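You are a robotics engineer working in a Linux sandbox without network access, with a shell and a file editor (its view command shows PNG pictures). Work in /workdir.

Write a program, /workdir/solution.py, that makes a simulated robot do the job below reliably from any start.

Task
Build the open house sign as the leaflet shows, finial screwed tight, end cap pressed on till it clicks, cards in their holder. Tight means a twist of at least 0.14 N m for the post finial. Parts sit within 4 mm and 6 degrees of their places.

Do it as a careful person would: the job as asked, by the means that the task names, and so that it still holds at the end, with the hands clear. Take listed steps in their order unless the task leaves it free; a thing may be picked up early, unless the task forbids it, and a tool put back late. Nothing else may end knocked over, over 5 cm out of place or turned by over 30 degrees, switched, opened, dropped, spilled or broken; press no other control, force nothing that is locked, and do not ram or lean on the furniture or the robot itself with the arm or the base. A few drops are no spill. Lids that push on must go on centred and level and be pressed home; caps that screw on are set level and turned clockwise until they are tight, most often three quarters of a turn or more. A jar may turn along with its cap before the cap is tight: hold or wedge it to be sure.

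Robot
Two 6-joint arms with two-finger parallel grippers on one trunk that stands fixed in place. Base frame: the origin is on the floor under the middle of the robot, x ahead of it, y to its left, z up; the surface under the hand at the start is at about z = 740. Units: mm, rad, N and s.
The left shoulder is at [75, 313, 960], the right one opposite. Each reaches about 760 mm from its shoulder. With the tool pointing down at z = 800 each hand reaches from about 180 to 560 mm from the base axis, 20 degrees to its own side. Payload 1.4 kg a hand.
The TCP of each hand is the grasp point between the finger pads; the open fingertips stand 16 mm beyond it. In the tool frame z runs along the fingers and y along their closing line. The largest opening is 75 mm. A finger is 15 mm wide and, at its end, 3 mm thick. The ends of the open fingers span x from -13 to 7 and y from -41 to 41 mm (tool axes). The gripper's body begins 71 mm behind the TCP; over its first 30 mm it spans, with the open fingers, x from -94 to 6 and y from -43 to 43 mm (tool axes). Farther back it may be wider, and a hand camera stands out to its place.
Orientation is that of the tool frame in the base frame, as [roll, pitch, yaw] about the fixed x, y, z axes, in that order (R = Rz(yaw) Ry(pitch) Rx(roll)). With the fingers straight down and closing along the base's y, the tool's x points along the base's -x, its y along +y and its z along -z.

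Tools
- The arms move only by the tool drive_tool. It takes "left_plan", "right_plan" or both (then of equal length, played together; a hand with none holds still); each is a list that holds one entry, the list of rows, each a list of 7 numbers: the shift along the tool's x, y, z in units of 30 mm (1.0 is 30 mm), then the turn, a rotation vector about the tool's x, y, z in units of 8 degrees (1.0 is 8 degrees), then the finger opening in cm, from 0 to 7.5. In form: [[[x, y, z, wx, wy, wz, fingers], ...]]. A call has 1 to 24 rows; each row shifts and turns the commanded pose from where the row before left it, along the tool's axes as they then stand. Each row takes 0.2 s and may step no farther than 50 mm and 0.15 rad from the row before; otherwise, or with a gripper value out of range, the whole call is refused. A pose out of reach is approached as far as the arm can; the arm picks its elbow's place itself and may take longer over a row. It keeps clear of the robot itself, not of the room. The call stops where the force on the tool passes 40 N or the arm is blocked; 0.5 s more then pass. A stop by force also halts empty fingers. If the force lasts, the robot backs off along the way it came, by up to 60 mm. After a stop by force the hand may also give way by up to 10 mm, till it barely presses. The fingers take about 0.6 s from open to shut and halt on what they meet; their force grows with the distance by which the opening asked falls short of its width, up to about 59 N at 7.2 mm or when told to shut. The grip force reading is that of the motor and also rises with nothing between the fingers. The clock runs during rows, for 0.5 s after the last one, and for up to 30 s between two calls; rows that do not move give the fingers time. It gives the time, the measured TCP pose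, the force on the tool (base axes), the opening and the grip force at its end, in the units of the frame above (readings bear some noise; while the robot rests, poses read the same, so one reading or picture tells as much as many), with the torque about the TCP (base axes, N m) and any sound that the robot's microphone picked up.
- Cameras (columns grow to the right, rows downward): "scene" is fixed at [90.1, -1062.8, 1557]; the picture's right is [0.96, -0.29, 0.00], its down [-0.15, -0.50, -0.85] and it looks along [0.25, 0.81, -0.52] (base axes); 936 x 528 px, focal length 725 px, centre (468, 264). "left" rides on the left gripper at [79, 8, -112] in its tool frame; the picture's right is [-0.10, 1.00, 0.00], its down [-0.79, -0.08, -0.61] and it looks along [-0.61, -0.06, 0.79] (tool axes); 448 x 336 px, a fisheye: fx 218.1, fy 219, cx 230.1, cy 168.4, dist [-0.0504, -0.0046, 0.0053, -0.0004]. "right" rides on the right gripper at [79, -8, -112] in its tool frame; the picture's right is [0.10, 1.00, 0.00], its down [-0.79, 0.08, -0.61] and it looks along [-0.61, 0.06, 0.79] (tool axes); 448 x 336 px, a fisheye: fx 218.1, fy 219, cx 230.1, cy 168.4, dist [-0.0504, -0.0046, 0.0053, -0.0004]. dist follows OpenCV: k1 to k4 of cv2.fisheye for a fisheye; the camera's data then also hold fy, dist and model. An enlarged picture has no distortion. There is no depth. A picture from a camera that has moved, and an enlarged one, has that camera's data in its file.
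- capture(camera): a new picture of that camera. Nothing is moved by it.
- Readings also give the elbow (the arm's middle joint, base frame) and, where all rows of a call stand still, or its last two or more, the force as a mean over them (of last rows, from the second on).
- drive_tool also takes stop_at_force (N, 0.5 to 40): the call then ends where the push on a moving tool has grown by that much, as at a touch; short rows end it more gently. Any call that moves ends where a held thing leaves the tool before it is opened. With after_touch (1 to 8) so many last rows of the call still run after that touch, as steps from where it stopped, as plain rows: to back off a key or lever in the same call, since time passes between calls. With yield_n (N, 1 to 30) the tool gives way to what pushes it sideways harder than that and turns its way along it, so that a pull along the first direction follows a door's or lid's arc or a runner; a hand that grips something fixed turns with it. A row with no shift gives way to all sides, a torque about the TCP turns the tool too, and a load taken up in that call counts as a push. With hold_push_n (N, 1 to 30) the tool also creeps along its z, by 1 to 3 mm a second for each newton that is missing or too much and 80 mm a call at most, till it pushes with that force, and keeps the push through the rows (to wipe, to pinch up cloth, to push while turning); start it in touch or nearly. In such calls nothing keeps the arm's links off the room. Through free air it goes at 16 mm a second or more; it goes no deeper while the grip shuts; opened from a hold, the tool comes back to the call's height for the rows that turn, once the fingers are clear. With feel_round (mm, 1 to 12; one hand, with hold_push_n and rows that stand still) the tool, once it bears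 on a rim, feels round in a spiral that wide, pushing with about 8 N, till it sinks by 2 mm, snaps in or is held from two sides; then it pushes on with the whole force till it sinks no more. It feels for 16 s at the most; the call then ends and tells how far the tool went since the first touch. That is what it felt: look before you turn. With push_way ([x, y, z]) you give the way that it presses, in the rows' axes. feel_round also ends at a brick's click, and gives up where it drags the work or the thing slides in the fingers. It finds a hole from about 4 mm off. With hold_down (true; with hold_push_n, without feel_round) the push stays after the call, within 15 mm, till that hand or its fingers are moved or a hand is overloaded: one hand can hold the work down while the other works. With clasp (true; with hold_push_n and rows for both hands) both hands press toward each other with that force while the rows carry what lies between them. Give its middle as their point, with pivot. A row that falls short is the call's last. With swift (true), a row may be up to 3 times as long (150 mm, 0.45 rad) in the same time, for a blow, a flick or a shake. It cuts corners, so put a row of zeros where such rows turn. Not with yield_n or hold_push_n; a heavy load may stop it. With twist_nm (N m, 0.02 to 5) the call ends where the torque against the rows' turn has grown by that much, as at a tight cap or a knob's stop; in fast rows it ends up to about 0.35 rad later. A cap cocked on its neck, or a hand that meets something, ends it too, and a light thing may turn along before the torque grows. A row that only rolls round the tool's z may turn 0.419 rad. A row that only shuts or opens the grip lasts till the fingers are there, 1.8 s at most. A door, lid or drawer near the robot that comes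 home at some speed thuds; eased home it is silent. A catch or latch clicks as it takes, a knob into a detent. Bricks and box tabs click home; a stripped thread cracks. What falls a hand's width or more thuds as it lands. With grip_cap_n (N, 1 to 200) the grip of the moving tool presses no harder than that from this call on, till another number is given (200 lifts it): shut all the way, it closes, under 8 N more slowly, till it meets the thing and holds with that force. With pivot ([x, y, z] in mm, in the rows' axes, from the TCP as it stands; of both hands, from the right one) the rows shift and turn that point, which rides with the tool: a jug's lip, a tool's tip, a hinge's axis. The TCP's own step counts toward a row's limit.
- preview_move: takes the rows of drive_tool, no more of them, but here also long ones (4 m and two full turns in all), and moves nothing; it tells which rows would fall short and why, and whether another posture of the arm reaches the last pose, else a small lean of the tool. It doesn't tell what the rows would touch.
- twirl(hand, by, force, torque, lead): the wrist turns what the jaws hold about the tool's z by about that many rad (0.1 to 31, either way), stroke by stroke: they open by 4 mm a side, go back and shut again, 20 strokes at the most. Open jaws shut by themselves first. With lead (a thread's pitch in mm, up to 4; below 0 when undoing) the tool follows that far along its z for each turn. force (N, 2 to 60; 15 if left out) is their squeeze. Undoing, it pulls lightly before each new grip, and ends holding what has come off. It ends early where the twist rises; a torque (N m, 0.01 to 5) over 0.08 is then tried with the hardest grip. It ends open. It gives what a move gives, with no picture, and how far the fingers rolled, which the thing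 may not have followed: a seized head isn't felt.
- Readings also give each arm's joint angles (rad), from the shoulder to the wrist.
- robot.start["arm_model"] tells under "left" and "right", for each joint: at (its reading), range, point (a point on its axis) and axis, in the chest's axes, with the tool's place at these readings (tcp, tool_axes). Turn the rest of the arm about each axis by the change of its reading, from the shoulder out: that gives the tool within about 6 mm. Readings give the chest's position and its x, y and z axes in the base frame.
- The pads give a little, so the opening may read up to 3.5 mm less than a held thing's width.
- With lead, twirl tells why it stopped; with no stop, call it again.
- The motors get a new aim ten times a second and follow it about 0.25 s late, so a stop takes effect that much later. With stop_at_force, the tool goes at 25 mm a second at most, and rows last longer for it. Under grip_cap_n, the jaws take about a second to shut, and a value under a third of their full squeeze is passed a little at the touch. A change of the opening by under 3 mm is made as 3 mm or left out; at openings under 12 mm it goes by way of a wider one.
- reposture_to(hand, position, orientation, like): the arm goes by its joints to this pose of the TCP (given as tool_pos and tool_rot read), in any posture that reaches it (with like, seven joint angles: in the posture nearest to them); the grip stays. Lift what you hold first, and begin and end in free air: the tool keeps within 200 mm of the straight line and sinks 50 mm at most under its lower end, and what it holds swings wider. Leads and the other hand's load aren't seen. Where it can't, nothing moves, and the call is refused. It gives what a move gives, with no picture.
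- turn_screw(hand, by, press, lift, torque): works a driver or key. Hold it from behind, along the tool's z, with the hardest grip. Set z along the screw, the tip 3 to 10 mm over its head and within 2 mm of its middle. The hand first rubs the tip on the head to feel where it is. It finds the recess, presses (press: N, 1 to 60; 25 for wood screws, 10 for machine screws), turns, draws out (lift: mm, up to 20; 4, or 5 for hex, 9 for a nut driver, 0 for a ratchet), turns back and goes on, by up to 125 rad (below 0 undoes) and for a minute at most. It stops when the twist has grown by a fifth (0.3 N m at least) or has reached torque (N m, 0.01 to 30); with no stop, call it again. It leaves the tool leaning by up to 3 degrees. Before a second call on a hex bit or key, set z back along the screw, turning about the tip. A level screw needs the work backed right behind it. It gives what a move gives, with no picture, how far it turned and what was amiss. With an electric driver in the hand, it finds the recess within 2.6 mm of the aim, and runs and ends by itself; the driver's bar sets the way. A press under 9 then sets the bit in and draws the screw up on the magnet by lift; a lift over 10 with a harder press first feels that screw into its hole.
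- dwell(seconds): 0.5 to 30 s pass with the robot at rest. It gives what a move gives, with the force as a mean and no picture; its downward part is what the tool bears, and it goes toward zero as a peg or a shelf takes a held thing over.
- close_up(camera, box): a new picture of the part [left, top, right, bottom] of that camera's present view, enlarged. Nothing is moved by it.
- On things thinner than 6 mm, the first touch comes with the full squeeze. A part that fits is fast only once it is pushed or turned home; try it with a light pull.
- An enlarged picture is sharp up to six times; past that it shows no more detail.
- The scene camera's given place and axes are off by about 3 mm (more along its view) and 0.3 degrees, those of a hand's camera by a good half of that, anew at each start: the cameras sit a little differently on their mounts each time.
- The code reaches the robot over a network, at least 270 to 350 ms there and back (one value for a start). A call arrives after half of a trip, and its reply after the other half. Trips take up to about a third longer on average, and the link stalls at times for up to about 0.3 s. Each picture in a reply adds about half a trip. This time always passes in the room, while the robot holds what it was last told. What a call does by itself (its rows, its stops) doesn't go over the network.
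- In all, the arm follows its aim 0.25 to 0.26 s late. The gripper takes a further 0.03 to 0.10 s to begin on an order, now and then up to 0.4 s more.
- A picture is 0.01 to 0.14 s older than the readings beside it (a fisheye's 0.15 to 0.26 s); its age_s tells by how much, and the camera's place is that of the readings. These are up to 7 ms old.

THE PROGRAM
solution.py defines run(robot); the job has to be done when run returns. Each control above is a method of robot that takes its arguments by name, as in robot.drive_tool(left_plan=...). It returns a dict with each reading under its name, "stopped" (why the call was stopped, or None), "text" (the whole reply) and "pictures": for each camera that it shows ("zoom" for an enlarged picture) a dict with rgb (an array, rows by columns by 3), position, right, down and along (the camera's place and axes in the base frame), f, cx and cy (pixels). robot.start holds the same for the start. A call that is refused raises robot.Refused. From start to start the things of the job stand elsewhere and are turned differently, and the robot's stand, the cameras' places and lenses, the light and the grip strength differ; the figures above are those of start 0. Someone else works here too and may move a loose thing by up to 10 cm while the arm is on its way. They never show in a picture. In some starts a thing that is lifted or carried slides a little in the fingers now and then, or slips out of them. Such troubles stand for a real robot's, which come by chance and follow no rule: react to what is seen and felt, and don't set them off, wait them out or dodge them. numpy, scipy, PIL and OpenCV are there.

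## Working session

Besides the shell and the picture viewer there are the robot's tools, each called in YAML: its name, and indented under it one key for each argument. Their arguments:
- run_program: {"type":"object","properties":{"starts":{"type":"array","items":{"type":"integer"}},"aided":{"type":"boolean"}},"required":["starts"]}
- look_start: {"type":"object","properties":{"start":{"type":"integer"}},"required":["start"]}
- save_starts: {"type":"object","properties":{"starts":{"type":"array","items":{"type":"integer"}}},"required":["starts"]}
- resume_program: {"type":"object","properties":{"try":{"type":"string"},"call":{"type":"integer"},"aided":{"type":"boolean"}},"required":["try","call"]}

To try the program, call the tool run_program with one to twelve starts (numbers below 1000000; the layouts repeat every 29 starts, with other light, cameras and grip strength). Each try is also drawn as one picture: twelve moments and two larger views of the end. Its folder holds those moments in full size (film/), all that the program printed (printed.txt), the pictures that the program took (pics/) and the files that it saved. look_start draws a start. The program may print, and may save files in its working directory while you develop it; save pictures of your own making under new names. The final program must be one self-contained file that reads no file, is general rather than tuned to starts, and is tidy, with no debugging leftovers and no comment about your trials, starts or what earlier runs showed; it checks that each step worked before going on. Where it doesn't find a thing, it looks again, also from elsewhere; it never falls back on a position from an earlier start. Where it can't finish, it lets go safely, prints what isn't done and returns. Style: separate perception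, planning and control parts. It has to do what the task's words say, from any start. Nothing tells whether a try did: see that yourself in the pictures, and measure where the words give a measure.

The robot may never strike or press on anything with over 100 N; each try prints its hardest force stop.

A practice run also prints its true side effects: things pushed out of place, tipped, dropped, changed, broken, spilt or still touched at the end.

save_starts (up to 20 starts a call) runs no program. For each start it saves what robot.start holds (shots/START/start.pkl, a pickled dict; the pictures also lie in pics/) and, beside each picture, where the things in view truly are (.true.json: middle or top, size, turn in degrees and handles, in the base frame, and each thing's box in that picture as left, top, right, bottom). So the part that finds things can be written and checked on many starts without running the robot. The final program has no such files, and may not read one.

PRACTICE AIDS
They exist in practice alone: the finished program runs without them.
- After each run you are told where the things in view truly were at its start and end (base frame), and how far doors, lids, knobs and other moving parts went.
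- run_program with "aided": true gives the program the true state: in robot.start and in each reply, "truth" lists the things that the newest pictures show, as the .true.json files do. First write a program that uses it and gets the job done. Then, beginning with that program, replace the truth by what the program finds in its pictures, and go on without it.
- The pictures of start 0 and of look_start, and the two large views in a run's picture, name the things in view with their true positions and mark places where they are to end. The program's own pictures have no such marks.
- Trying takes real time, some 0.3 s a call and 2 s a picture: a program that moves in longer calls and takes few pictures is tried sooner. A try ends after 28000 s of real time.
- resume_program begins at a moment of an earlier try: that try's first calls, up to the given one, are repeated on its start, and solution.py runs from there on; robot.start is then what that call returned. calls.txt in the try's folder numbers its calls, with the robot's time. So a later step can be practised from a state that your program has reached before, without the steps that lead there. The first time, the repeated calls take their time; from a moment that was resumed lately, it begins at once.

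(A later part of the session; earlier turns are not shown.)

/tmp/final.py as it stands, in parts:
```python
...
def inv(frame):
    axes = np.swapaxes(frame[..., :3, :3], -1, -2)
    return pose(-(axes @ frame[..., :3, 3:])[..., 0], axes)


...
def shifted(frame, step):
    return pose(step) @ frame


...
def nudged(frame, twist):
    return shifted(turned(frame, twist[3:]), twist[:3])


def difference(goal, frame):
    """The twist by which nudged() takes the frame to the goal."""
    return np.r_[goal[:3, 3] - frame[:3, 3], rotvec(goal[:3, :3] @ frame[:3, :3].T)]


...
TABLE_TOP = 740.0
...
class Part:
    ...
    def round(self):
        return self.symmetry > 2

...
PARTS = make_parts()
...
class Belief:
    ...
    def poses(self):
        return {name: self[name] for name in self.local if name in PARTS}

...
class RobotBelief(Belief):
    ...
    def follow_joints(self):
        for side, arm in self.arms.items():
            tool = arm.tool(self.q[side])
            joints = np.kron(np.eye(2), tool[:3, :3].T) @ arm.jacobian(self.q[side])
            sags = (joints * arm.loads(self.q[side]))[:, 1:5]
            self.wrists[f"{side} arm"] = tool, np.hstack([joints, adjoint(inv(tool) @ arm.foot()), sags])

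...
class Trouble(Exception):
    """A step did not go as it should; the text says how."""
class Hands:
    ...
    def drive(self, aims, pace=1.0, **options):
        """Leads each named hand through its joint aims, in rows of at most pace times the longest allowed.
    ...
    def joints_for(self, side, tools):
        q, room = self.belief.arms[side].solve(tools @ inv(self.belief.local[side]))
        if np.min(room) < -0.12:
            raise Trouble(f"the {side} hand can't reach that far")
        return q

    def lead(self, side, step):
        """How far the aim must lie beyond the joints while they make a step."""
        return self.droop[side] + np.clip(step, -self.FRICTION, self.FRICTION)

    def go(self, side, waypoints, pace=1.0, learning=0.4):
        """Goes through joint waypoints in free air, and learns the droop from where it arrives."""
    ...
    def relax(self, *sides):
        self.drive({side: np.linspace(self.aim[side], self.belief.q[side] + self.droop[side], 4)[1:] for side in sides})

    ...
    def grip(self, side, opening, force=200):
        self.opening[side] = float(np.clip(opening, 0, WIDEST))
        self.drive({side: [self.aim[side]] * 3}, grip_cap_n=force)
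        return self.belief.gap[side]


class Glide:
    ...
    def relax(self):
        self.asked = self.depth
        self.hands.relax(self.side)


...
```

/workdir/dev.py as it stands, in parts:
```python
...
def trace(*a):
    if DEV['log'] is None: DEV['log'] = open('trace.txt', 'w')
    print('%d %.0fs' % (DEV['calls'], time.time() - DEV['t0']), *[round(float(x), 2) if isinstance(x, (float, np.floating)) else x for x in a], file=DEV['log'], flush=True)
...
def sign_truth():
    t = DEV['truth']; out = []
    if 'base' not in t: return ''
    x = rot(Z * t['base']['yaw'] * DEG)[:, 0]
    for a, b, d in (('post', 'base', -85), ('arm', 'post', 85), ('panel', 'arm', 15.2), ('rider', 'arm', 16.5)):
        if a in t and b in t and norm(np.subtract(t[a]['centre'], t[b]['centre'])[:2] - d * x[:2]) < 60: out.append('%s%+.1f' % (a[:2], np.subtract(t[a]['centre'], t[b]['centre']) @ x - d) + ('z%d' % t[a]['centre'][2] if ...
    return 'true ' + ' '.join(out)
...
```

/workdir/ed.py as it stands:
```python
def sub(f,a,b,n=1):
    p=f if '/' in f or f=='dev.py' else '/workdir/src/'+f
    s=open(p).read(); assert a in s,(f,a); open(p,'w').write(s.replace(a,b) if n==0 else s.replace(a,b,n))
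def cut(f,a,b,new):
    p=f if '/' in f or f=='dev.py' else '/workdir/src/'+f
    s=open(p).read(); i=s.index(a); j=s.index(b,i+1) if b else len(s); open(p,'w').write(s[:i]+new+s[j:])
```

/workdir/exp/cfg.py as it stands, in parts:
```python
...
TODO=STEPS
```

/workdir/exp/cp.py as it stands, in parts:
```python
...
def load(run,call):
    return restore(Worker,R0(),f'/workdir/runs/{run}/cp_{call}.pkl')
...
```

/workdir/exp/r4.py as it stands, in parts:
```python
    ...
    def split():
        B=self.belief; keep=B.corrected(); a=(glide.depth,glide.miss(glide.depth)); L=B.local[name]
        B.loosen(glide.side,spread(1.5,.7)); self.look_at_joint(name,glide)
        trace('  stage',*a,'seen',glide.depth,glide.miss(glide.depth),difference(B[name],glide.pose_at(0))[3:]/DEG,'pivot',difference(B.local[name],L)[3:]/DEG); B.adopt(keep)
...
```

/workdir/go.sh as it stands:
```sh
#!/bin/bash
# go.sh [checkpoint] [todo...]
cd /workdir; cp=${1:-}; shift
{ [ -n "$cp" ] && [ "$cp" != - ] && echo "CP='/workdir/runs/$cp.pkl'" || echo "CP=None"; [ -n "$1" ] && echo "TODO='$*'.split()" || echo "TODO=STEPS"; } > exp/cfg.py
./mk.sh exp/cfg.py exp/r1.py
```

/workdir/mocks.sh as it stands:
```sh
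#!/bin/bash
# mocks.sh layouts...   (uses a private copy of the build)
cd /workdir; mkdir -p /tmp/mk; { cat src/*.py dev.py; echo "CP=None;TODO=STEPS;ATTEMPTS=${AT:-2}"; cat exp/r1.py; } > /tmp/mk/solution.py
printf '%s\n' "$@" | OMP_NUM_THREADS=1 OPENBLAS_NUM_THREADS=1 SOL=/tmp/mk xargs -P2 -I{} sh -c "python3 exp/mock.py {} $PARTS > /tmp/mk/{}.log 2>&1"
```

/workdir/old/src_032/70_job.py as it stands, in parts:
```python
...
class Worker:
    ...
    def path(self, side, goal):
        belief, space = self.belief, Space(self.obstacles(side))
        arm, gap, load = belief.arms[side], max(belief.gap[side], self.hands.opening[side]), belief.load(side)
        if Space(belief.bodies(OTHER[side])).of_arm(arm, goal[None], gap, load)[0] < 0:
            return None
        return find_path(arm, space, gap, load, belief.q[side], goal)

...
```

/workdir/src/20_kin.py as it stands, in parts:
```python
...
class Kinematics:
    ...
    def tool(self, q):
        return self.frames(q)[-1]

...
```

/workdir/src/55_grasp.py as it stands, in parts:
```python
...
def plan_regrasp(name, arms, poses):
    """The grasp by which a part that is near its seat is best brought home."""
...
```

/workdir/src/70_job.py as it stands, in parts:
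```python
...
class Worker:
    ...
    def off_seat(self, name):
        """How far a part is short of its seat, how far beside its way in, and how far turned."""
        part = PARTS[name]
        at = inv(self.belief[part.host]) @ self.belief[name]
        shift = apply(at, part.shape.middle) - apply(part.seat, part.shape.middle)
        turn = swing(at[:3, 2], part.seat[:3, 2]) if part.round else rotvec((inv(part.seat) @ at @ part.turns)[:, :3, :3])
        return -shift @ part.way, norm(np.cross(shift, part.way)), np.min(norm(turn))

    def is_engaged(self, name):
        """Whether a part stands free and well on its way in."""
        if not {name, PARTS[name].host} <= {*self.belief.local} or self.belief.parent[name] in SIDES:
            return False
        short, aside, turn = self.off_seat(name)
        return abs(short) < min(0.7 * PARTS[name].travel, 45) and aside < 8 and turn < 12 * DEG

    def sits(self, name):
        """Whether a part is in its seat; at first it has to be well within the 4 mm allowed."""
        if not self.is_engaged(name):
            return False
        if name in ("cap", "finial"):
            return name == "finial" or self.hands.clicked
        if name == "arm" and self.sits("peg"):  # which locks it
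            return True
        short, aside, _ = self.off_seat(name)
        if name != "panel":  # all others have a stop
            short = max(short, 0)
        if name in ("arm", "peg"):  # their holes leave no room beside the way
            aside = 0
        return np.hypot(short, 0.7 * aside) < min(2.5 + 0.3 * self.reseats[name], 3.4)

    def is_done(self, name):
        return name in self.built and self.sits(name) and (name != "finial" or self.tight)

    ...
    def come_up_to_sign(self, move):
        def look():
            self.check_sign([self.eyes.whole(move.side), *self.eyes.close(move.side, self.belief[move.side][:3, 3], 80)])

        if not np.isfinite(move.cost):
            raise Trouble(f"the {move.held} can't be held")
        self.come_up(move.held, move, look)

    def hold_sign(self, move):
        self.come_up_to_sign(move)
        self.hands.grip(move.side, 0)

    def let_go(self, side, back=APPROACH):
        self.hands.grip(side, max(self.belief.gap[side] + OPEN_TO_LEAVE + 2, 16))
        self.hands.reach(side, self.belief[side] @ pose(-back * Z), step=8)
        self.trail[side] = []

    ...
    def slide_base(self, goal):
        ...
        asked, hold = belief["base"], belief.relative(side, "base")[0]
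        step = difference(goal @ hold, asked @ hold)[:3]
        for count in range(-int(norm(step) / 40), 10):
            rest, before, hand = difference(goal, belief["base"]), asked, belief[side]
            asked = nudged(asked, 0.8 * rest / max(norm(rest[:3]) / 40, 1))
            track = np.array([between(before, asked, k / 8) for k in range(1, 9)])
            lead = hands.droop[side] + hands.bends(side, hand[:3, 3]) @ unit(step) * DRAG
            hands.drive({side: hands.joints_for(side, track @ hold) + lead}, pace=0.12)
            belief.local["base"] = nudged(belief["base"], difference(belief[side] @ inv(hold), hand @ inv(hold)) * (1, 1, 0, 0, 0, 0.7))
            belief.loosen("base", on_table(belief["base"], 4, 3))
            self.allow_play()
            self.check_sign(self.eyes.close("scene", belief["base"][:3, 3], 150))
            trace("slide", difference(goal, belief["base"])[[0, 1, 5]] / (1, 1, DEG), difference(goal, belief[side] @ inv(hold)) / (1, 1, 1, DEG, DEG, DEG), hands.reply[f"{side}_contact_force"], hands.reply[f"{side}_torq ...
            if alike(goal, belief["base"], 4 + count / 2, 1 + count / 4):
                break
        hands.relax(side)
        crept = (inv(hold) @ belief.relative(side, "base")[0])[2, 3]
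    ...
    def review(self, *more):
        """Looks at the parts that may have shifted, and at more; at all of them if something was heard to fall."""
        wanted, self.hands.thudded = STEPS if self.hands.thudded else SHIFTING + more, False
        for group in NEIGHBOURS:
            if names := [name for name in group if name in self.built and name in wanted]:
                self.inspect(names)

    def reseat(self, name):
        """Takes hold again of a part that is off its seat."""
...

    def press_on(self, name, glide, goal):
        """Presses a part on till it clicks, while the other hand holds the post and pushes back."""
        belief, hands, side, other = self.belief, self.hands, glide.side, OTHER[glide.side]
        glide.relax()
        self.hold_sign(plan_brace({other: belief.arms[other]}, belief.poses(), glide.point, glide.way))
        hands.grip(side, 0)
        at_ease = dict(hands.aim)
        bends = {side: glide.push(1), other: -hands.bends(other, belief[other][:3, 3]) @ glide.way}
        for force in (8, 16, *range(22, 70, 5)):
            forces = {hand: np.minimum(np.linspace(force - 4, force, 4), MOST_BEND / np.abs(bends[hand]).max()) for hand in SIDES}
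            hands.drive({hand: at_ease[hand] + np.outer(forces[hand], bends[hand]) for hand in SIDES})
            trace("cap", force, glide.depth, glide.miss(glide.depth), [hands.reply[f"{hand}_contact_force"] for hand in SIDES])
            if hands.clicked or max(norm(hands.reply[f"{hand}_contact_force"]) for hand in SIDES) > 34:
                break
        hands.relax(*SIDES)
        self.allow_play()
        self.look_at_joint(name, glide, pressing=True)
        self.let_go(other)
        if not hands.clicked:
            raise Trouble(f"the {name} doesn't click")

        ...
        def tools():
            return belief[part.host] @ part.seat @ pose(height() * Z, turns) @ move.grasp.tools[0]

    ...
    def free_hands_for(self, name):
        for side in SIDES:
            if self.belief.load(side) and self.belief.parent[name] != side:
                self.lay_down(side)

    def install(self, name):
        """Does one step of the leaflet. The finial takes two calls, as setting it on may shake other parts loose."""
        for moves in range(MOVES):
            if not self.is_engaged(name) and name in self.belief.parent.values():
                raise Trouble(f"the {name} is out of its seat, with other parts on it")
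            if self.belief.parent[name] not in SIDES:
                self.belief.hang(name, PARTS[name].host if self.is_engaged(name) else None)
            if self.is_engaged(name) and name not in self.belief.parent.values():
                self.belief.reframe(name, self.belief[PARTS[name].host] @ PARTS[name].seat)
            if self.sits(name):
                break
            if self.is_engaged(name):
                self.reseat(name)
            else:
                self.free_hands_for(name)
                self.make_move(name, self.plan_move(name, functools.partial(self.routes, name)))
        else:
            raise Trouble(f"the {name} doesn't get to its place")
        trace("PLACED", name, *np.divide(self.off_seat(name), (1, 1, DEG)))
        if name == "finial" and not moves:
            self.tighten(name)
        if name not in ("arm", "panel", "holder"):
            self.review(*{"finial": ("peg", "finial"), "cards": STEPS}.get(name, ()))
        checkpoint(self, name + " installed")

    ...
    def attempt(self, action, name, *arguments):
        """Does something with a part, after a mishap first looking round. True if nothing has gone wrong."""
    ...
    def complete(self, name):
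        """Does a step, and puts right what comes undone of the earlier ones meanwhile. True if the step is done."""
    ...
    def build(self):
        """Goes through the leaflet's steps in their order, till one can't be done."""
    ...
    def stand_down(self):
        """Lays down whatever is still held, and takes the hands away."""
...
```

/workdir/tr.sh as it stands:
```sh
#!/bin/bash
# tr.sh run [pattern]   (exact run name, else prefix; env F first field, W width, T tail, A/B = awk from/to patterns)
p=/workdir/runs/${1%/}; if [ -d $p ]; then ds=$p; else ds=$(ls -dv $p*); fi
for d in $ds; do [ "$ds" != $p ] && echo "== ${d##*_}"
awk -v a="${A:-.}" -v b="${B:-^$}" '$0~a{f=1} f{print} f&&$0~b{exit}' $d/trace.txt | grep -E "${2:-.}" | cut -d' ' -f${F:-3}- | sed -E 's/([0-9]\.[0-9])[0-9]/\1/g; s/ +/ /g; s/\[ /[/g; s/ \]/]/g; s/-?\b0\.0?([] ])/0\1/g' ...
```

```bash
cd /workdir && python3 - <<'E'
import glob,re,numpy as np
for f in sorted(glob.glob('runs/0[56]*_*/trace.txt')):
    seq=[];out=[]
    for l in open(f):
        w=l.split()
        if len(w)>2 and w[2]=='slide':
            v=np.array(re.findall(r'\[([^\]]*)\]',l)[1].split(),float); seq.append('%.0f/%.0f'%(np.hypot(v[3],v[4]),-v[2]))
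        elif seq and ('TROUBLE' in l or 'UNSURE' in l):
            if max(float(s.split('/')[0]) for s in seq)>=4: print(f[5:-10],' '.join(seq),l.split(None,2)[2].strip()[:40])
            seq=[]
E
python3 - <<'E'
from ed import sub
sub('src/70_job.py','''        if name == "arm" and self.sits("peg"):  # which locks it
            return True
        short, aside, _ = self.off_seat(name)
''','''        short, aside, _ = self.off_seat(name)
        if name == "arm" and self.sits("peg"):  # it creeps within the peg's play till the finial is tight
            return not self.tight or short < 2 + 0.5 * self.reseats[name]
''')
sub('src/70_job.py','''    def press_on(self, name, glide, goal):''','''    def push_back(self, name):
        """Pushes the arm, by its cap, back against the post.

        It is raised for the push, so that it doesn't bind in the mortise. The push rocks the post over in its
        socket; the hand eases it back before it lets go.
        """
        belief, hands = self.belief, self.hands
        self.reseats[name] += 1
        move, short = plan_regrasp("cap", belief.arms, belief.poses()), self.off_seat(name)[0]
        trace("MOVE", name, "push back", move.side, move.cost, short, sign_truth())
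        self.free_hands_for(name)
        self.hold_sign(move, 14)
        side, way, force = move.side, belief[PARTS[name].host][:3, :3] @ PARTS[name].way, 1.5 + self.reseats[name]
        ahead, up, newtons = np.transpose([(0, 0, 0), (0, 5, 0), (short + 3, 7, force), (short + 3, 3, force), (short - 0.5, -1, 0)])
        q = hands.joints_for(side, shifted(belief[side], np.outer(ahead, way) + np.outer(up, Z)))
        bends = np.outer(newtons, hands.bends(side, belief[side][:3, 3]) @ way)
        trace("gap", belief.gap[side])
        hands.drive({side: (q + bends)[1:] + hands.lead(side, np.diff(q, axis=0))}, pace=0.04)
        trace("pushed", difference(*hands.drawn[side].tool([belief.q[side], q[0]]))[:3] @ belief["base"][:3, :3])
        self.let_go(side)
        self.review("cap")

    def press_on(self, name, glide, goal):''')
sub('src/70_job.py','''    def hold_sign(self, move):
        self.come_up_to_sign(move)
        self.hands.grip(move.side, 0)
''','''    def hold_sign(self, move, squeeze=200):
        self.come_up_to_sign(move)
        if self.hands.grip(move.side, 0, squeeze) < move.grasp.widths[0] - 5:
            raise Trouble(f"the fingers miss the {move.held}")
''')
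sub('src/70_job.py','''            if self.is_engaged(name):
                self.reseat(name)
''','''            if name == "arm" and self.is_done("cap"):
                self.push_back(name)
            elif self.is_engaged(name):
                self.reseat(name)
''')
E
./go.sh -; cat > exp/t21.py <<'E'
import sys,time; sys.path.insert(0,'/workdir/exp')
from cp import *
os.chdir('/tmp')
for d in sorted(glob.glob('/workdir/runs/%s_*'%sys.argv[1])):
    c=[l.split()[0] for l in open(d+'/trace.txt') if 'checkpoint cards installed' in l]
    if not c: continue
    w=load(d.split('/')[-1],c[-1]); B=w.belief
    m=plan_regrasp('cap',B.arms,B.poses()); a=plan_regrasp('arm',B.arms,B.poses())
    print(d[-3:],int(d[-3:])%29,m.side,round(m.cost,1),m.side and ((m.part@m.grasp.tools[0])[:3,1:3].T@B['base'][:3,:3]).round(1).tolist(),'| arm',a.side,round(a.cost,1),a.side and a.grasp.tools[0][:3,3].round())
E
(python3 exp/t21.py 060 > /tmp/a.txt & python3 exp/t21.py 058 > /tmp/b.txt; wait); cat /tmp/a.txt /tmp/b.txt
```

```text
054_start125 2/-2 3/-3 4/-6 4/-7 4/-6 4/-6 UNSURE 0 []
054_start51 3/2 3/1 4/2 TROUBLE the sign isn't where it was
054_start96 1/-2 2/-4 3/-5 4/-5 4/-7 4/-7 UNSURE 0 []
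056_start212 2/-2 3/-5 3/-6 4/-6 4/-7 4/-6 UNSURE 0 []
056_start219 2/-2 3/-3 4/-5 4/-6 4/-6 4/-5 UNSURE 0 []
057_start225 3/1 4/0 3/-1 3/1 3/3 4/6 TROUBLE the sign isn't where it was
057_start228 2/-1 4/0 6/1 7/3 TROUBLE the sign isn't where it was
057_start228 2/-0 4/2 5/4 6/6 7/7 TROUBLE the sign isn't where it was
057_start228 2/1 4/4 5/5 6/6 7/8 8/8 TROUBLE the sign isn't where it was
057_start228 1/-1 3/2 5/4 6/5 7/6 9/8 9/8 UNSURE 0 ['rider']
057_start228 1/-0 3/3 5/5 7/8 8/9 8/10 TROUBLE the sign isn't where it was
057_start228 1/-0 3/2 4/5 5/5 6/7 6/7 UNSURE 0 ['rider']
057_start228 0/-1 1/-0 2/2 3/3 4/5 4/6 4/6 UNSURE 0 []
058_start241 2/-2 3/-3 3/-5 4/-7 5/-7 4/-7 4/-7 UNSURE 0 []
058_start257 2/-0 3/1 4/3 5/5 5/4 6/7 6/7 6/7 UNSURE 0 []
060_start270 2/2 2/-1 3/-2 3/-4 3/-4 4/-4 UNSURE 0 []
060_start283 3/-2 2/-1 3/-2 3/-1 3/0 3/2 4/4 5/5 5/8 7/11 8/14 UNSURE 0 []
060_start286 4/-4 5/-5 5/-6 5/-7 5/-6 UNSURE 0 []
060_start286 3/7 8/16 TROUBLE the sign isn't where it was
060_start286 4/7 8/16 TROUBLE the sign isn't where it was
060_start286 2/4 2/3 3/4 3/7 4/6 4/6 UNSURE 0 []
270 9 right 1.7 [[0.0, 1.0, 0.0], [-0.9, 0.0, -0.3]] | arm left 5.2 [168.  -4. -14.]
272 11 right 1.7 [[0.0, 1.0, 0.0], [-0.9, 0.0, -0.3]] | arm left 6.1 [171.  -5. -14.]
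274 13 right 5.8 [[0.0, 0.7, 0.7], [-0.8, 0.5, -0.4]] | arm right 5.5 [ 70.   0. -14.]
276 15 right 2.2 [[0.0, 1.0, 0.0], [-0.9, 0.0, -0.3]] | arm right 3.6 [ 98.   0. -10.]
279 18 right 1.9 [[0.0, 1.0, -0.0], [-0.9, 0.0, -0.3]] | arm right 2.4 [ 72.   0. -10.]
280 19 right 3.0 [[0.0, 1.0, 0.3], [-0.9, 0.2, -0.5]] | arm right 2.7 [ 72.   0. -10.]
282 21 right 1.7 [[-0.0, 1.0, 0.0], [-0.9, -0.0, -0.3]] | arm right 2.2 [ 70.   0. -14.]
283 22 right 1.7 [[0.0, 1.0, -0.0], [-0.9, 0.0, -0.3]] | arm right 2.4 [ 72.   0. -10.]
286 25 right 4.9 [[0.0, 0.7, 0.7], [-0.9, 0.4, -0.3]] | arm right 3.4 [ 72.   0. -10.]
288 27 right 3.0 [[0.0, 1.0, 0.3], [-0.9, 0.1, -0.5]] | arm right 2.2 [ 70.   0. -14.]
289 28 right 2.9 [[-0.0, 1.0, 0.3], [-0.9, 0.1, -0.5]] | arm right 2.9 [ 72.   0. -10.]
293 3 right 1.8 [[-0.0, 1.0, -0.0], [-0.9, -0.0, -0.3]] | arm right 2.9 [ 70.   0. -14.]
236 4 right 3.3 [[-0.0, 1.0, 0.3], [-0.9, 0.1, -0.5]] | arm right 3.9 [ 98.   0. -10.]
239 7 right 1.9 [[-0.0, 1.0, 0.0], [-0.9, -0.0, -0.3]] | arm right 3.8 [ 98.   0. -10.]
240 8 right 3.1 [[0.0, 1.0, 0.3], [-0.9, 0.1, -0.5]] | arm right 2.9 [ 72.   0. -10.]
241 9 right 1.6 [[-0.0, 1.0, 0.0], [-0.9, -0.0, -0.3]] | arm left 5.1 [168.  -4. -14.]
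243 11 right 1.7 [[0.0, 1.0, 0.0], [-0.9, 0.0, -0.3]] | arm right 5.6 [ 99.   0. -11.]
249 17 right 1.9 [[0.0, 1.0, -0.0], [-0.9, 0.0, -0.3]] | arm right 3.5 [ 98.   0. -10.]
252 20 right 1.6 [[-0.0, 1.0, -0.0], [-0.9, -0.0, -0.3]] | arm right 4.2 [ 99.   0. -11.]
257 25 right 4.9 [[0.0, 0.7, 0.7], [-0.9, 0.4, -0.3]] | arm right 3.6 [ 72.   0. -10.]
259 27 right 2.6 [[0.0, 1.0, 0.3], [-0.9, 0.1, -0.3]] | arm right 2.4 [ 70.   0. -14.]
261 0 right 2.6 [[-0.0, 1.0, 0.3], [-0.9, 0.1, -0.3]] | arm right 3.7 [ 98.   0. -10.]
264 3 right 1.6 [[0.0, 1.0, 0.0], [-0.9, 0.0, -0.3]] | arm right 3.3 [ 72.   0. -10.]
```

```bash
cd /workdir && python3 - <<'E'
from ed import sub
sub('src/70_job.py','''            belief.local["base"] = nudged(belief["base"], difference(belief[side] @ inv(hold), hand''','''            if (belief[side] @ inv(hold))[2, 3] > TABLE_TOP + 13:  # the sign tips in this hold: let it sink back
                belief.arms[side].shunned.append(self.last_goal[1])
                trace("TROUBLE", "tips")
                hands.relax(side)
                break
            belief.local["base"] = nudged(belief["base"], difference(belief[side] @ inv(hold), hand''')
E
sed -n 1,200p exp/mock.py | grep -n "cap\|tight\|arm" | head -20; cat exp/r1.py
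```

```text
63:            if n=='cap' and norm((s.seat(n)-s.W[n])[:3,3])<14: s.note='\nheard: snap'
74:    def capture(s,camera): return {'text':'','pictures':{camera:s.render(camera,s.start['pictures'][camera],s.B[camera+' camera'])}}
def run(robot):
    try:
        w=restore(Worker,Spy(robot),CP) if CP else Worker(Spy(robot))
        DEV['todo']=TODO; CP or w.begin(); w.build(); w.stand_down()
        w.eyes.whole('scene'); trace('END undone',[n for n in TODO if not w.is_done(n)],sign_truth())
    except (Trouble,SystemExit) as e: trace('END',repr(e)); print(repr(e))
    except Exception as e: trace('END CRASH',repr(e),[(f.name,f.lineno) for f in traceback.extract_tb(e.__traceback__)[::-1][:6]])
```

```bash
cd /workdir && python3 - <<'E'
from ed import sub
sub('exp/r1.py','''w.build(); w.stand_down()
''','''w.build()
        if w.is_done('cap') and not w.reseats['arm']: trace('MOVE forced'); w.attempt(w.push_back,'arm'); w.complete(TODO[-1])
        w.stand_down()
''')
E
PARTS="post arm peg panel cap" timeout 400 ./mocks.sh 0 10; for m in mock0 mock10; do A="MOVE forced" W=170 ./tr.sh $m "MOVE|gap|pushed|SIGN|TROUBLE|WHERE|END"; done
```

```text
MOVE forced
MOVE arm push back right 1.5 0 true 
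TROUBLE the fingers miss the cap
WHERE push_back hold_sign
END undone [] true 
MOVE forced
MOVE arm push back right 2.9 0 true 
TROUBLE the fingers miss the cap
WHERE push_back hold_sign
END undone [] true 
```

```bash
cd /workdir && sed -n 40,73p exp/mock.py | cut -c1-200; cat > exp/t22.py <<'E'
import sys,time; sys.path.insert(0,'/workdir/exp')
from cp import *
os.chdir('/tmp'); d='/workdir/runs/060_start289'
c=[l.split()[0] for l in open(d+'/trace.txt') if 'checkpoint cards installed' in l]
w=load(d.split('/')[-1],c[-1]); B=w.belief
def hold(move,sq):
    B.q[move.side]=w.hands.joints_for(move.side,move.part@move.grasp.tools[0]); B.follow_joints(); w.hands.aim[move.side]=B.q[move.side]+w.hands.droop[move.side]
w.hold_sign=hold; w.let_go=lambda s:0; w.review=lambda *a:0; w.hands.robot.drive_tool=0
def call(c,**k):
    rows=np.array(k['right_plan'][0]); print(len(rows)); print((np.cumsum(rows[:,:3]*30,0)@B['right'][:3,:3].T@B['base'][:3,:3]).round(1).tolist(), (rows[:,3:6].sum(0)*8).round(2)); w.hands.reply={'stopped':None}
w.hands.call=call
print(w.tight, w.sits('arm')); w.push_back('arm')
E
./go.sh -; python3 exp/t22.py
```

```text
            if o>1 or h in s.held: s.posting.discard(h)
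            if h in s.posting and len(k)<3 and 'left_plan' not in k or h in s.posting and 'right_plan' not in k:
                b0=s.W['base']; D=nudged(b0,difference(T@inv(T0)@b0,b0)*(1,1,0,0,0,1))@inv(b0)
                for n in [n for n in s.W if n=='base' or PARTS[n].host and norm((s.seat(n)-s.W[n])[:3,3])<30]: s.W[n]=D@s.W[n]
            if h in s.held and o>s.r[h+'_finger_gap']+.5:
                n=s.held.pop(h)[0]
                if not(PARTS[n].host and norm((s.seat(n)-s.W[n])[:3,3])<30): s.W[n]=shifted(s.W[n],Z*(740-apply(s.W[n],PARTS[n].shape.vertices)[:,2].min()))
                else:
                    s.W[n]=max(s.seat(n)@PARTS[n].turns,key=lambda e:(e*s.W[n])[:3,:3].sum())
                    if n=='finial': s.W[n]=shifted(s.W[n],max(0,3-s.turn/6.28)*Z)
            if h not in s.held:
                was=s.r[h+'_finger_gap']; s.r[h+'_finger_gap']=o
                for n,F in s.W.items() if o<1 else ():
                    if n in('leaflet','rack') or n=='base' and T[2,3]<765 or h in s.held or norm((F-T)[:3,3])>250: continue
                    P=apply(inv(T)@F,dense(n)); P=P[(P[:,0]<6)&(P[:,0]>P[:,2]-21)&(P[:,2]>-6)&(P[:,2]<16)&(abs(P[:,1])<was/2+2),1]
                    if len(P):
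                        if not PARTS[n].round and not(n=='post' and F[2,2]>.9) and n!='base':
                            L=max((g*F[:3,:3]@p[1] for p in PARTS[n].pinches for g in(1,-1)),key=lambda l:l@T[:3,1]); F=turned(F,swing(L,T[:3,1]),T[:3,3])
                            P=apply(inv(T)@F,dense(n)); P=P[(P[:,0]<6)&(P[:,0]>P[:,2]-21)&(P[:,2]>-6)&(P[:,2]<16)&(abs(P[:,1])<was/2+2),1]
                        s.r[h+'_finger_gap']=np.ptp(P)-.5
                        if n!='base' and (n!='post' or F[2,2]<.9 or F[2,3]>755): s.held[h]=(n,inv(T)@F)
                        else: s.posting.add(h)
            n=s.held.get(h,[0])[0]
            if n=='cap' and norm((s.seat(n)-s.W[n])[:3,3])<14: s.note='\nheard: snap'
            if n=='finial' and norm((s.seat(n)-s.W[n])[:3,3])<8:
                s.turn-=difference(s.W[n],f0)[5]
                if s.turn>20 and 'twist_nm' in k: stop='the torque grew'
        s.B.read(s.r); return s.reply(stop)
    def render(s,camera,d,F):
        p=Picture(d); h,w=p.rgb.shape[:2]; px=np.stack(np.meshgrid(np.arange(0,w,2)+.5,np.arange(0,h,2)+.5),-1)
        things=surroundings(s.W)+[b for x in SIDES for b in s.B.bodies(x,x!=camera)]
        paint=cast([(a,inv(F)@b) for a,b in things],p.rays(px).reshape(-1,3))[1].reshape(px.shape[:2])
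        t=PALETTE[:,:2]+s.tone[camera][:2]; t[ANY]=t[BLACK]; c=np.c_[np.exp(t[:,0]),np.ones(10),np.exp(t[:,1])]; c*=(np.array([1,1.6,.45,1,1,.5,.7,.3,1.2,.3])*105/c.mean(1))[:,None]
        return {**d,'rgb':cv2.GaussianBlur(cv2.resize(c[paint],(w,h)),(0,0),.8)}
True False
18
[[0.0, 0.1, 1.7], [0.0, 0.1, 3.3], [0.0, 0.2, 5.0], [0.0, 0.2, 6.7], [-1.4, 0.4, 7.1], [-2.8, 0.5, 7.6], [-4.2, 0.6, 8.0], [-5.6, 0.7, 8.5], [-7.0, 0.8, 8.9], [-8.4, 0.9, 9.4], [-8.3, 0.6, 7.7], [-8.2, 0.4, 6.0], [-8.1, 0.1, 4.4], [-8.1, -0.1, 2.7], [-6.8, -0.3, 1.6], [-5.5, -0.5, 0.4], [-4.2, -0.7, -0.7], [-2.9, -0.9, -1.8]] [0.16 0.07 0.  ]
```

```bash
cd /workdir && sed -i 's/(short - 0.5, -1, 0)/(short, -1, 0)/' src/70_job.py && rm -rf runs/060_*/pics runs/060_*/film runs/060_*/f*.jpg; ./go.sh - && cp -r src old/src_061
```

```text
(no output)
```

run_program:
  starts: [315,290,291,292,294,295,296,297,300,302,304,306]
  aided: true

```text
start 315: the program ran to its end; ended at 2294 s after 1290 calls; force stops 0; side effects: none; picture: runs/061_start315/film.png
truly, at the start (base frame, mm): sign post middle [273.0, -102.0, 754.0], turned -84.0 degrees; sign arm middle [325.0, -310.0, 754.0], turned -90.0 degrees; brass locking peg middle [610.0, -55.0, 760.0], turned -86.0 degrees; hanging sign panel middle [483.0, 138.0, 806.0], turned -69.0 degrees; rider strip middle [434.0, 147.0, 764.0], turned -69.0 degrees; card holder middle [484.0, -397.0, 754.0], turned 105.0 degrees; sales card pack middle [617.0, 75.0, 765.0], turned -138.0 degrees; arm end cap middle [379.0, -499.0, 749.0], turned 33.0 degrees; post finial middle [344.0, -126.0, 755.0], turned -103.0 degrees; sign base middle [470.0, -175.0, 768.0], turned -90.0 degrees; sign parts rack middle [444.0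, 123.0, 749.0], turned -69.0 degrees; sign leaflet middle [720.0, -399.0, 873.0], turned -105.0 degrees
truly, at the end (base frame, mm): sign post middle [479.0, -95.0, 858.0], turned -92.0 degrees; sign arm middle [478.0, -180.0, 908.0], turned 89.0 degrees; brass locking peg middle [480.0, -71.0, 919.0], turned -176.0 degrees; hanging sign panel middle [477.0, -194.0, 863.0], turned -92.0 degrees; rider strip middle [478.0, -197.0, 929.0], turned -91.0 degrees; card holder middle [414.0, -118.0, 771.0], turned -92.0 degrees; sales card pack middle [414.0, -119.0, 786.0], turned 89.0 degrees; arm end cap middle [475.0, -305.0, 904.0], turned -8.0 degrees; post finial middle [479.0, -97.0, 973.0], turned 170.0 degrees
truly, parts that move: back door lever turns from 0 (shut) to 40 (open) degrees: -0 at the start, -0 to -0 on the way, -0 at the end
At the peg: the fingers shut to 0 mm on the peg.
At the peg: the peg isn't seen in the hand as it was taken.
At the base: the sign isn't where it was.
At the base: the base hasn't gone where it should.

start 290: the program ran to its end; ended at 2037 s after 1176 calls; force stops 0; side effects: none; picture: runs/061_start290/film.png
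truly, at the start (base frame, mm): sign post middle [294.0, 145.0, 754.0], turned -76.0 degrees; sign arm middle [341.0, -114.0, 754.0], turned -79.0 degrees; brass locking peg middle [603.0, -143.0, 760.0], turned 43.0 degrees; hanging sign panel middle [500.0, 253.0, 806.0], turned -104.0 degrees; rider strip middle [466.0, 288.0, 764.0], turned -104.0 degrees; card holder middle [449.0, -250.0, 754.0], turned 50.0 degrees; sales card pack middle [659.0, 284.0, 765.0], turned 125.0 degrees; arm end cap middle [270.0, -227.0, 749.0], turned -50.0 degrees; post finial middle [242.0, -68.0, 755.0], turned -176.0 degrees; sign parts rack middle [460.0, 263.0, 749.0], turned -104.0 degrees; sign base middle [470.0, -25.0, 768.0], turned -90.0 degrees
truly, at the end (base frame, mm): sign post middle [495.0, 59.0, 858.0], turned 90.0 degrees; sign arm middle [494.0, -28.0, 908.0], turned 90.0 degrees; brass locking peg middle [496.0, 81.0, 919.0], turned 145.0 degrees; hanging sign panel middle [493.0, -43.0, 863.0], turned -91.0 degrees; rider strip middle [494.0, -45.0, 929.0], turned -91.0 degrees; card holder middle [431.0, 35.0, 771.0], turned 90.0 degrees; sales card pack middle [431.0, 36.0, 786.0], turned 90.0 degrees; arm end cap middle [492.0, -153.0, 904.0], turned -180.0 degrees; post finial middle [495.0, 58.0, 973.0], turned -165.0 degrees

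start 291: the program ran to its end; ended at 2119 s after 1137 calls; force stops 0; side effects: none; picture: runs/061_start291/film.png
truly, at the start (base frame, mm): sign post middle [395.0, 77.0, 754.0], turned -85.0 degrees; sign arm middle [326.0, -295.0, 754.0], turned -92.0 degrees; brass locking peg middle [332.0, -122.0, 760.0], turned 149.0 degrees; hanging sign panel middle [607.0, 99.0, 806.0], turned -83.0 degrees; rider strip middle [562.0, 120.0, 764.0], turned -83.0 degrees; card holder middle [390.0, -526.0, 754.0], turned 82.0 degrees; sales card pack middle [607.0, -115.0, 765.0], turned 46.0 degrees; arm end cap middle [449.0, -359.0, 749.0], turned 95.0 degrees; post finial middle [558.0, -358.0, 755.0], turned 155.0 degrees; sign parts rack middle [565.0, 94.0, 749.0], turned -83.0 degrees; sign base middle [470.0, -175.0, 768.0], turned -90.0 degrees
truly, at the end (base frame, mm): sign post middle [495.0, -91.0, 858.0], turned 90.0 degrees; sign arm middle [495.0, -176.0, 908.0], turned 90.0 degrees; brass locking peg middle [495.0, -67.0, 919.0], turned 121.0 degrees; hanging sign panel middle [494.0, -192.0, 863.0], turned -90.0 degrees; rider strip middle [495.0, -194.0, 929.0], turned -90.0 degrees; card holder middle [431.0, -115.0, 771.0], turned 90.0 degrees; sales card pack middle [432.0, -115.0, 786.0], turned 90.0 degrees; arm end cap middle [494.0, -301.0, 904.0], turned 0.0 degrees; post finial middle [495.0, -92.0, 973.0], turned 157.0 degrees
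truly, parts that move: back door lever turns from 0 (shut) to 40 (open) degrees: -0 at the start, -0 to -0 on the way, -0 at the end
At the holder: a move was stopped: stopped in row 6 (right hand): the held thing left the tool; the commanded pose is now the measured one.
At the cards: the cards has turned too far in the hand.

start 292: the program ran to its end; ended at 2070 s after 1141 calls; force stops 0; side effects: none; picture: runs/061_start292/film.png
truly, at the start (base frame, mm): sign post middle [326.0, 30.0, 754.0], turned -89.0 degrees; sign arm middle [377.0, -297.0, 754.0], turned -92.0 degrees; brass locking peg middle [591.0, -171.0, 760.0], turned -18.0 degrees; hanging sign panel middle [498.0, 202.0, 806.0], turned -58.0 degrees; rider strip middle [448.0, 202.0, 764.0], turned -58.0 degrees; card holder middle [530.0, -337.0, 754.0], turned 94.0 degrees; sales card pack middle [286.0, -137.0, 765.0], turned -83.0 degrees; arm end cap middle [442.0, -439.0, 749.0], turned 175.0 degrees; post finial middle [295.0, -342.0, 755.0], turned -139.0 degrees; sign base middle [470.0, -125.0, 768.0], turned -90.0 degrees; sign parts rack middle [462.0, 180.0, 749.0], turned -58.0 degrees
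truly, at the end (base frame, mm): sign post middle [520.0, -49.0, 858.0], turned -105.0 degrees; sign arm middle [499.0, -132.0, 908.0], turned 76.0 degrees; brass locking peg middle [526.0, -26.0, 919.0], turned 61.0 degrees; hanging sign panel middle [496.0, -147.0, 863.0], turned -105.0 degrees; rider strip middle [495.0, -150.0, 929.0], turned -104.0 degrees; card holder middle [452.0, -56.0, 771.0], turned 75.0 degrees; sales card pack middle [451.0, -56.0, 786.0], turned -105.0 degrees; arm end cap middle [469.0, -253.0, 904.0], turned 170.0 degrees; post finial middle [520.0, -50.0, 973.0], turned -143.0 degrees
truly, parts that move: back door lever turns from 0 (shut) to 40 (open) degrees: -0 at the start, -0 to -0 on the way, -0 at the end

start 294: the program ran to its end; ended at 2159 s after 1205 calls; force stops 0; side effects: none; picture: runs/061_start294/film.png
truly, at the start (base frame, mm): sign post middle [293.0, 71.0, 754.0], turned -59.0 degrees; sign arm middle [339.0, -243.0, 754.0], turned -96.0 degrees; brass locking peg middle [634.0, -91.0, 760.0], turned -130.0 degrees; hanging sign panel middle [542.0, 219.0, 806.0], turned -82.0 degrees; rider strip middle [497.0, 238.0, 764.0], turned -82.0 degrees; card holder middle [269.0, -182.0, 754.0], turned -110.0 degrees; sales card pack middle [640.0, 17.0, 765.0], turned 137.0 degrees; arm end cap middle [401.0, -251.0, 749.0], turned 6.0 degrees; post finial middle [248.0, -82.0, 755.0], turned 154.0 degrees; sign parts rack middle [501.0, 213.0, 749.0], turned -82.0 degrees; sign base middle [470.0, -75.0, 768.0], turned -90.0 degrees
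truly, at the end (base frame, mm): sign post middle [495.0, 9.0, 858.0], turned -90.0 degrees; sign arm middle [495.0, -76.0, 908.0], turned 90.0 degrees; brass locking peg middle [495.0, 33.0, 919.0], turned -101.0 degrees; hanging sign panel middle [495.0, -90.0, 863.0], turned -90.0 degrees; rider strip middle [495.0, -94.0, 929.0], turned -90.0 degrees; card holder middle [430.0, -16.0, 771.0], turned -90.0 degrees; sales card pack middle [430.0, -17.0, 786.0], turned 90.0 degrees; arm end cap middle [495.0, -201.0, 903.0], turned 2.0 degrees; post finial middle [495.0, 8.0, 973.0], turned -170.0 degrees
At the post: the post isn't where it should lie.

start 295: the program ran to its end; ended at 2166 s after 1150 calls; force stops 0; side effects: none; picture: runs/061_start295/film.png
truly, at the start (base frame, mm): sign post middle [327.0, 95.0, 754.0], turned -82.0 degrees; sign arm middle [386.0, -201.0, 754.0], turned -93.0 degrees; brass locking peg middle [321.0, 241.0, 760.0], turned -56.0 degrees; hanging sign panel middle [547.0, 242.0, 806.0], turned -87.0 degrees; rider strip middle [503.0, 265.0, 764.0], turned -87.0 degrees; card holder middle [567.0, -302.0, 754.0], turned 23.0 degrees; sales card pack middle [661.0, 243.0, 765.0], turned 174.0 degrees; arm end cap middle [450.0, -274.0, 749.0], turned -93.0 degrees; post finial middle [301.0, -283.0, 755.0], turned -136.0 degrees; sign base middle [520.0, -75.0, 768.0], turned -90.0 degrees; sign parts rack middle [505.0, 239.0, 749.0], turned -87.0 degrees
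truly, at the end (base frame, mm): sign post middle [512.0, 7.0, 858.0], turned 85.0 degrees; sign arm middle [503.0, -78.0, 908.0], turned 81.0 degrees; brass locking peg middle [514.0, 31.0, 919.0], turned -31.0 degrees; hanging sign panel middle [501.0, -92.0, 863.0], turned -95.0 degrees; rider strip middle [501.0, -95.0, 929.0], turned -96.0 degrees; card holder middle [446.0, -10.0, 771.0], turned 84.0 degrees; sales card pack middle [447.0, -11.0, 786.0], turned 85.0 degrees; arm end cap middle [490.0, -202.0, 904.0], turned 174.0 degrees; post finial middle [511.0, 6.0, 973.0], turned 142.0 degrees
At the peg: the peg isn't seen in the hand as it was taken.

start 296: the program ran to its end; ended at 2296 s after 1266 calls; force stops 0; side effects: none; picture: runs/061_start296/film.png
truly, at the start (base frame, mm): sign post middle [310.0, 19.0, 754.0], turned -120.0 degrees; sign arm middle [352.0, -331.0, 754.0], turned -87.0 degrees; brass locking peg middle [610.0, -145.0, 760.0], turned 31.0 degrees; hanging sign panel middle [624.0, 126.0, 806.0], turned -75.0 degrees; rider strip middle [577.0, 140.0, 764.0], turned -75.0 degrees; card holder middle [515.0, -479.0, 754.0], turned -99.0 degrees; sales card pack middle [704.0, -115.0, 765.0], turned 145.0 degrees; arm end cap middle [510.0, -379.0, 749.0], turned -50.0 degrees; post finial middle [244.0, -293.0, 755.0], turned -132.0 degrees; sign base middle [470.0, -175.0, 768.0], turned -90.0 degrees; sign parts rack middle [584.0, 115.0, 749.0], turned -75.0 degrees
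truly, at the end (base frame, mm): sign post middle [498.0, -91.0, 858.0], turned 89.0 degrees; sign arm middle [496.0, -176.0, 908.0], turned 89.0 degrees; brass locking peg middle [498.0, -67.0, 919.0], turned 54.0 degrees; hanging sign panel middle [496.0, -193.0, 863.0], turned -91.0 degrees; rider strip middle [496.0, -194.0, 929.0], turned -91.0 degrees; card holder middle [434.0, -114.0, 771.0], turned -91.0 degrees; sales card pack middle [435.0, -115.0, 786.0], turned 89.0 degrees; arm end cap middle [495.0, -301.0, 903.0], turned 178.0 degrees; post finial middle [498.0, -92.0, 973.0], turned 172.0 degrees
truly, parts that move: back door lever turns from 0 (shut) to 40 (open) degrees: -0 at the start, -0 to -0 on the way, -0 at the end
At the cap: the cap isn't where it should lie.
At the holder: the right hand met something.
At the holder: the holder doesn't go home.

start 297: the program ran to its end; ended at 2014 s after 1088 calls; force stops 0; side effects: none; picture: runs/061_start297/film.png
truly, at the start (base frame, mm): sign post middle [290.0, 144.0, 754.0], turned -91.0 degrees; sign arm middle [358.0, -130.0, 754.0], turned -82.0 degrees; brass locking peg middle [296.0, 321.0, 760.0], turned 55.0 degrees; hanging sign panel middle [468.0, 267.0, 806.0], turned -97.0 degrees; rider strip middle [429.0, 298.0, 764.0], turned -97.0 degrees; card holder middle [496.0, -323.0, 754.0], turned 78.0 degrees; sales card pack middle [658.0, 108.0, 765.0], turned 18.0 degrees; arm end cap middle [596.0, -40.0, 749.0], turned 20.0 degrees; post finial middle [609.0, -171.0, 755.0], turned 164.0 degrees; sign parts rack middle [426.0, 272.0, 749.0], turned -97.0 degrees; sign base middle [470.0, 25.0, 768.0], turned -90.0 degrees
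truly, at the end (base frame, mm): sign post middle [495.0, 109.0, 858.0], turned 90.0 degrees; sign arm middle [496.0, 21.0, 908.0], turned 90.0 degrees; brass locking peg middle [495.0, 130.0, 919.0], turned -113.0 degrees; hanging sign panel middle [496.0, 7.0, 863.0], turned -90.0 degrees; rider strip middle [496.0, 3.0, 929.0], turned -90.0 degrees; card holder middle [432.0, 85.0, 771.0], turned 90.0 degrees; sales card pack middle [432.0, 84.0, 786.0], turned -90.0 degrees; arm end cap middle [497.0, -104.0, 904.0], turned 179.0 degrees; post finial middle [495.0, 107.0, 973.0], turned 113.0 degrees

start 300: the program ran to its end; ended at 1981 s after 1106 calls; force stops 0; side effects: none; picture: runs/061_start300/film.png
truly, at the start (base frame, mm): sign post middle [309.0, 113.0, 754.0], turned -84.0 degrees; sign arm middle [287.0, -129.0, 754.0], turned -62.0 degrees; brass locking peg middle [534.0, 163.0, 760.0], turned 63.0 degrees; hanging sign panel middle [473.0, 172.0, 806.0], turned -83.0 degrees; rider strip middle [428.0, 193.0, 764.0], turned -83.0 degrees; card holder middle [608.0, -280.0, 754.0], turned 97.0 degrees; sales card pack middle [552.0, 308.0, 765.0], turned 148.0 degrees; arm end cap middle [413.0, -376.0, 749.0], turned 137.0 degrees; post finial middle [607.0, -69.0, 755.0], turned -8.0 degrees; sign parts rack middle [432.0, 167.0, 749.0], turned -83.0 degrees; sign base middle [470.0, -75.0, 768.0], turned -90.0 degrees
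truly, at the end (base frame, mm): sign post middle [495.0, 9.0, 858.0], turned 90.0 degrees; sign arm middle [497.0, -76.0, 908.0], turned 91.0 degrees; brass locking peg middle [494.0, 33.0, 919.0], turned 57.0 degrees; hanging sign panel middle [498.0, -93.0, 863.0], turned -89.0 degrees; rider strip middle [497.0, -94.0, 929.0], turned -89.0 degrees; card holder middle [431.0, -15.0, 771.0], turned -90.0 degrees; sales card pack middle [430.0, -14.0, 786.0], turned 90.0 degrees; arm end cap middle [500.0, -201.0, 903.0], turned -176.0 degrees; post finial middle [495.0, 8.0, 973.0], turned -166.0 degrees

start 302: the program ran to its end; ended at 1917 s after 1093 calls; force stops 0; side effects: none; picture: runs/061_start302/film.png
truly, at the start (base frame, mm): sign post middle [246.0, 60.0, 754.0], turned -90.0 degrees; sign arm middle [377.0, -198.0, 754.0], turned -91.0 degrees; brass locking peg middle [342.0, 227.0, 760.0], turned -164.0 degrees; hanging sign panel middle [616.0, 179.0, 806.0], turned -103.0 degrees; rider strip middle [581.0, 214.0, 764.0], turned -103.0 degrees; card holder middle [549.0, -297.0, 754.0], turned -113.0 degrees; sales card pack middle [449.0, 231.0, 765.0], turned -73.0 degrees; arm end cap middle [246.0, -290.0, 749.0], turned -5.0 degrees; post finial middle [488.0, -407.0, 755.0], turned -91.0 degrees; sign base middle [470.0, -75.0, 768.0], turned -90.0 degrees; sign parts rack middle [575.0, 188.0, 749.0], turned -103.0 degrees
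truly, at the end (base frame, mm): sign post middle [495.0, 9.0, 858.0], turned -90.0 degrees; sign arm middle [496.0, -77.0, 908.0], turned 98.0 degrees; brass locking peg middle [496.0, 32.0, 919.0], turned 48.0 degrees; hanging sign panel middle [496.0, -93.0, 863.0], turned -90.0 degrees; rider strip middle [496.0, -94.0, 929.0], turned -90.0 degrees; card holder middle [431.0, -15.0, 771.0], turned -90.0 degrees; sales card pack middle [430.0, -15.0, 786.0], turned -90.0 degrees; arm end cap middle [497.0, -202.0, 904.0], turned 179.0 degrees; post finial middle [496.0, 8.0, 973.0], turned -116.0 degrees

start 304: the program ran to its end; ended at 2306 s after 1222 calls; force stops 0; side effects: none; picture: runs/061_start304/film.png
truly, at the start (base frame, mm): sign post middle [363.0, 108.0, 754.0], turned -108.0 degrees; sign arm middle [423.0, -159.0, 754.0], turned -87.0 degrees; brass locking peg middle [636.0, 212.0, 760.0], turned -9.0 degrees; hanging sign panel middle [579.0, 222.0, 806.0], turned -90.0 degrees; rider strip middle [537.0, 248.0, 764.0], turned -90.0 degrees; card holder middle [628.0, -276.0, 754.0], turned -147.0 degrees; sales card pack middle [333.0, 292.0, 765.0], turned -150.0 degrees; arm end cap middle [353.0, -265.0, 749.0], turned -63.0 degrees; post finial middle [506.0, -349.0, 755.0], turned -86.0 degrees; sign base middle [520.0, -25.0, 768.0], turned -90.0 degrees; sign parts rack middle [537.0, 222.0, 749.0], turned -90.0 degrees
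truly, at the end (base frame, mm): sign post middle [545.0, 59.0, 858.0], turned 90.0 degrees; sign arm middle [545.0, -27.0, 908.0], turned 90.0 degrees; brass locking peg middle [545.0, 82.0, 919.0], turned -77.0 degrees; hanging sign panel middle [545.0, -42.0, 863.0], turned -90.0 degrees; rider strip middle [545.0, -44.0, 929.0], turned -90.0 degrees; card holder middle [480.0, 35.0, 771.0], turned -90.0 degrees; sales card pack middle [480.0, 36.0, 786.0], turned -90.0 degrees; arm end cap middle [545.0, -152.0, 904.0], turned 180.0 degrees; post finial middle [545.0, 58.0, 973.0], turned -170.0 degrees
At the arm: the arm isn't seen in the hand as it was taken.
At the panel: the panel has turned too far in the hand.

start 306: the program ran to its end; ended at 3342 s after 1671 calls; force stops 0; side effects: none; picture: runs/061_start306/film.png
truly, at the start (base frame, mm): sign post middle [382.0, 73.0, 754.0], turned -99.0 degrees; sign arm middle [322.0, -207.0, 754.0], turned -74.0 degrees; brass locking peg middle [435.0, 275.0, 760.0], turned -133.0 degrees; hanging sign panel middle [603.0, 224.0, 806.0], turned -88.0 degrees; rider strip middle [560.0, 248.0, 764.0], turned -88.0 degrees; card holder middle [712.0, -56.0, 754.0], turned 141.0 degrees; sales card pack middle [464.0, 137.0, 765.0], turned 98.0 degrees; arm end cap middle [563.0, -286.0, 749.0], turned 9.0 degrees; post finial middle [466.0, -344.0, 755.0], turned -70.0 degrees; sign base middle [520.0, -75.0, 768.0], turned -90.0 degrees; sign parts rack middle [561.0, 222.0, 749.0], turned -88.0 degrees
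truly, at the end (base frame, mm): sign post middle [503.0, 7.0, 858.0], turned -95.0 degrees; sign arm middle [497.0, -79.0, 908.0], turned 101.0 degrees; brass locking peg middle [505.0, 30.0, 919.0], turned 157.0 degrees; hanging sign panel middle [496.0, -96.0, 863.0], turned -94.0 degrees; rider strip middle [496.0, -98.0, 929.0], turned -94.0 degrees; card holder middle [436.0, -13.0, 771.0], turned -95.0 degrees; sales card pack middle [488.0, 140.0, 759.0], turned 96.0 degrees; arm end cap middle [488.0, -204.0, 904.0], turned 161.0 degrees; post finial middle [504.0, 6.0, 973.0], turned 127.0 degrees
At the post: a move was stopped: stopped in row 6 (left hand): the held thing left the tool; the commanded pose is now the measured one.
At the holder: the cards isn't where it should lie.
At the holder: the cards isn't where it should lie.
At the holder: the cards isn't where it should lie.
At the cards: the cards isn't where it should lie.
At the cards: no way is found to bring the cards to its place.
At the cards: no way is found to bring the cards to its place.
At the cards: no way is found to bring the cards to its place.
At the cards: no way is found to bring the cards to its place.
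At the cards: no way is found to bring the cards to its place.
At the cards: no way is found to bring the cards to its place.
At the cards: no way is found to bring the cards to its place.
```

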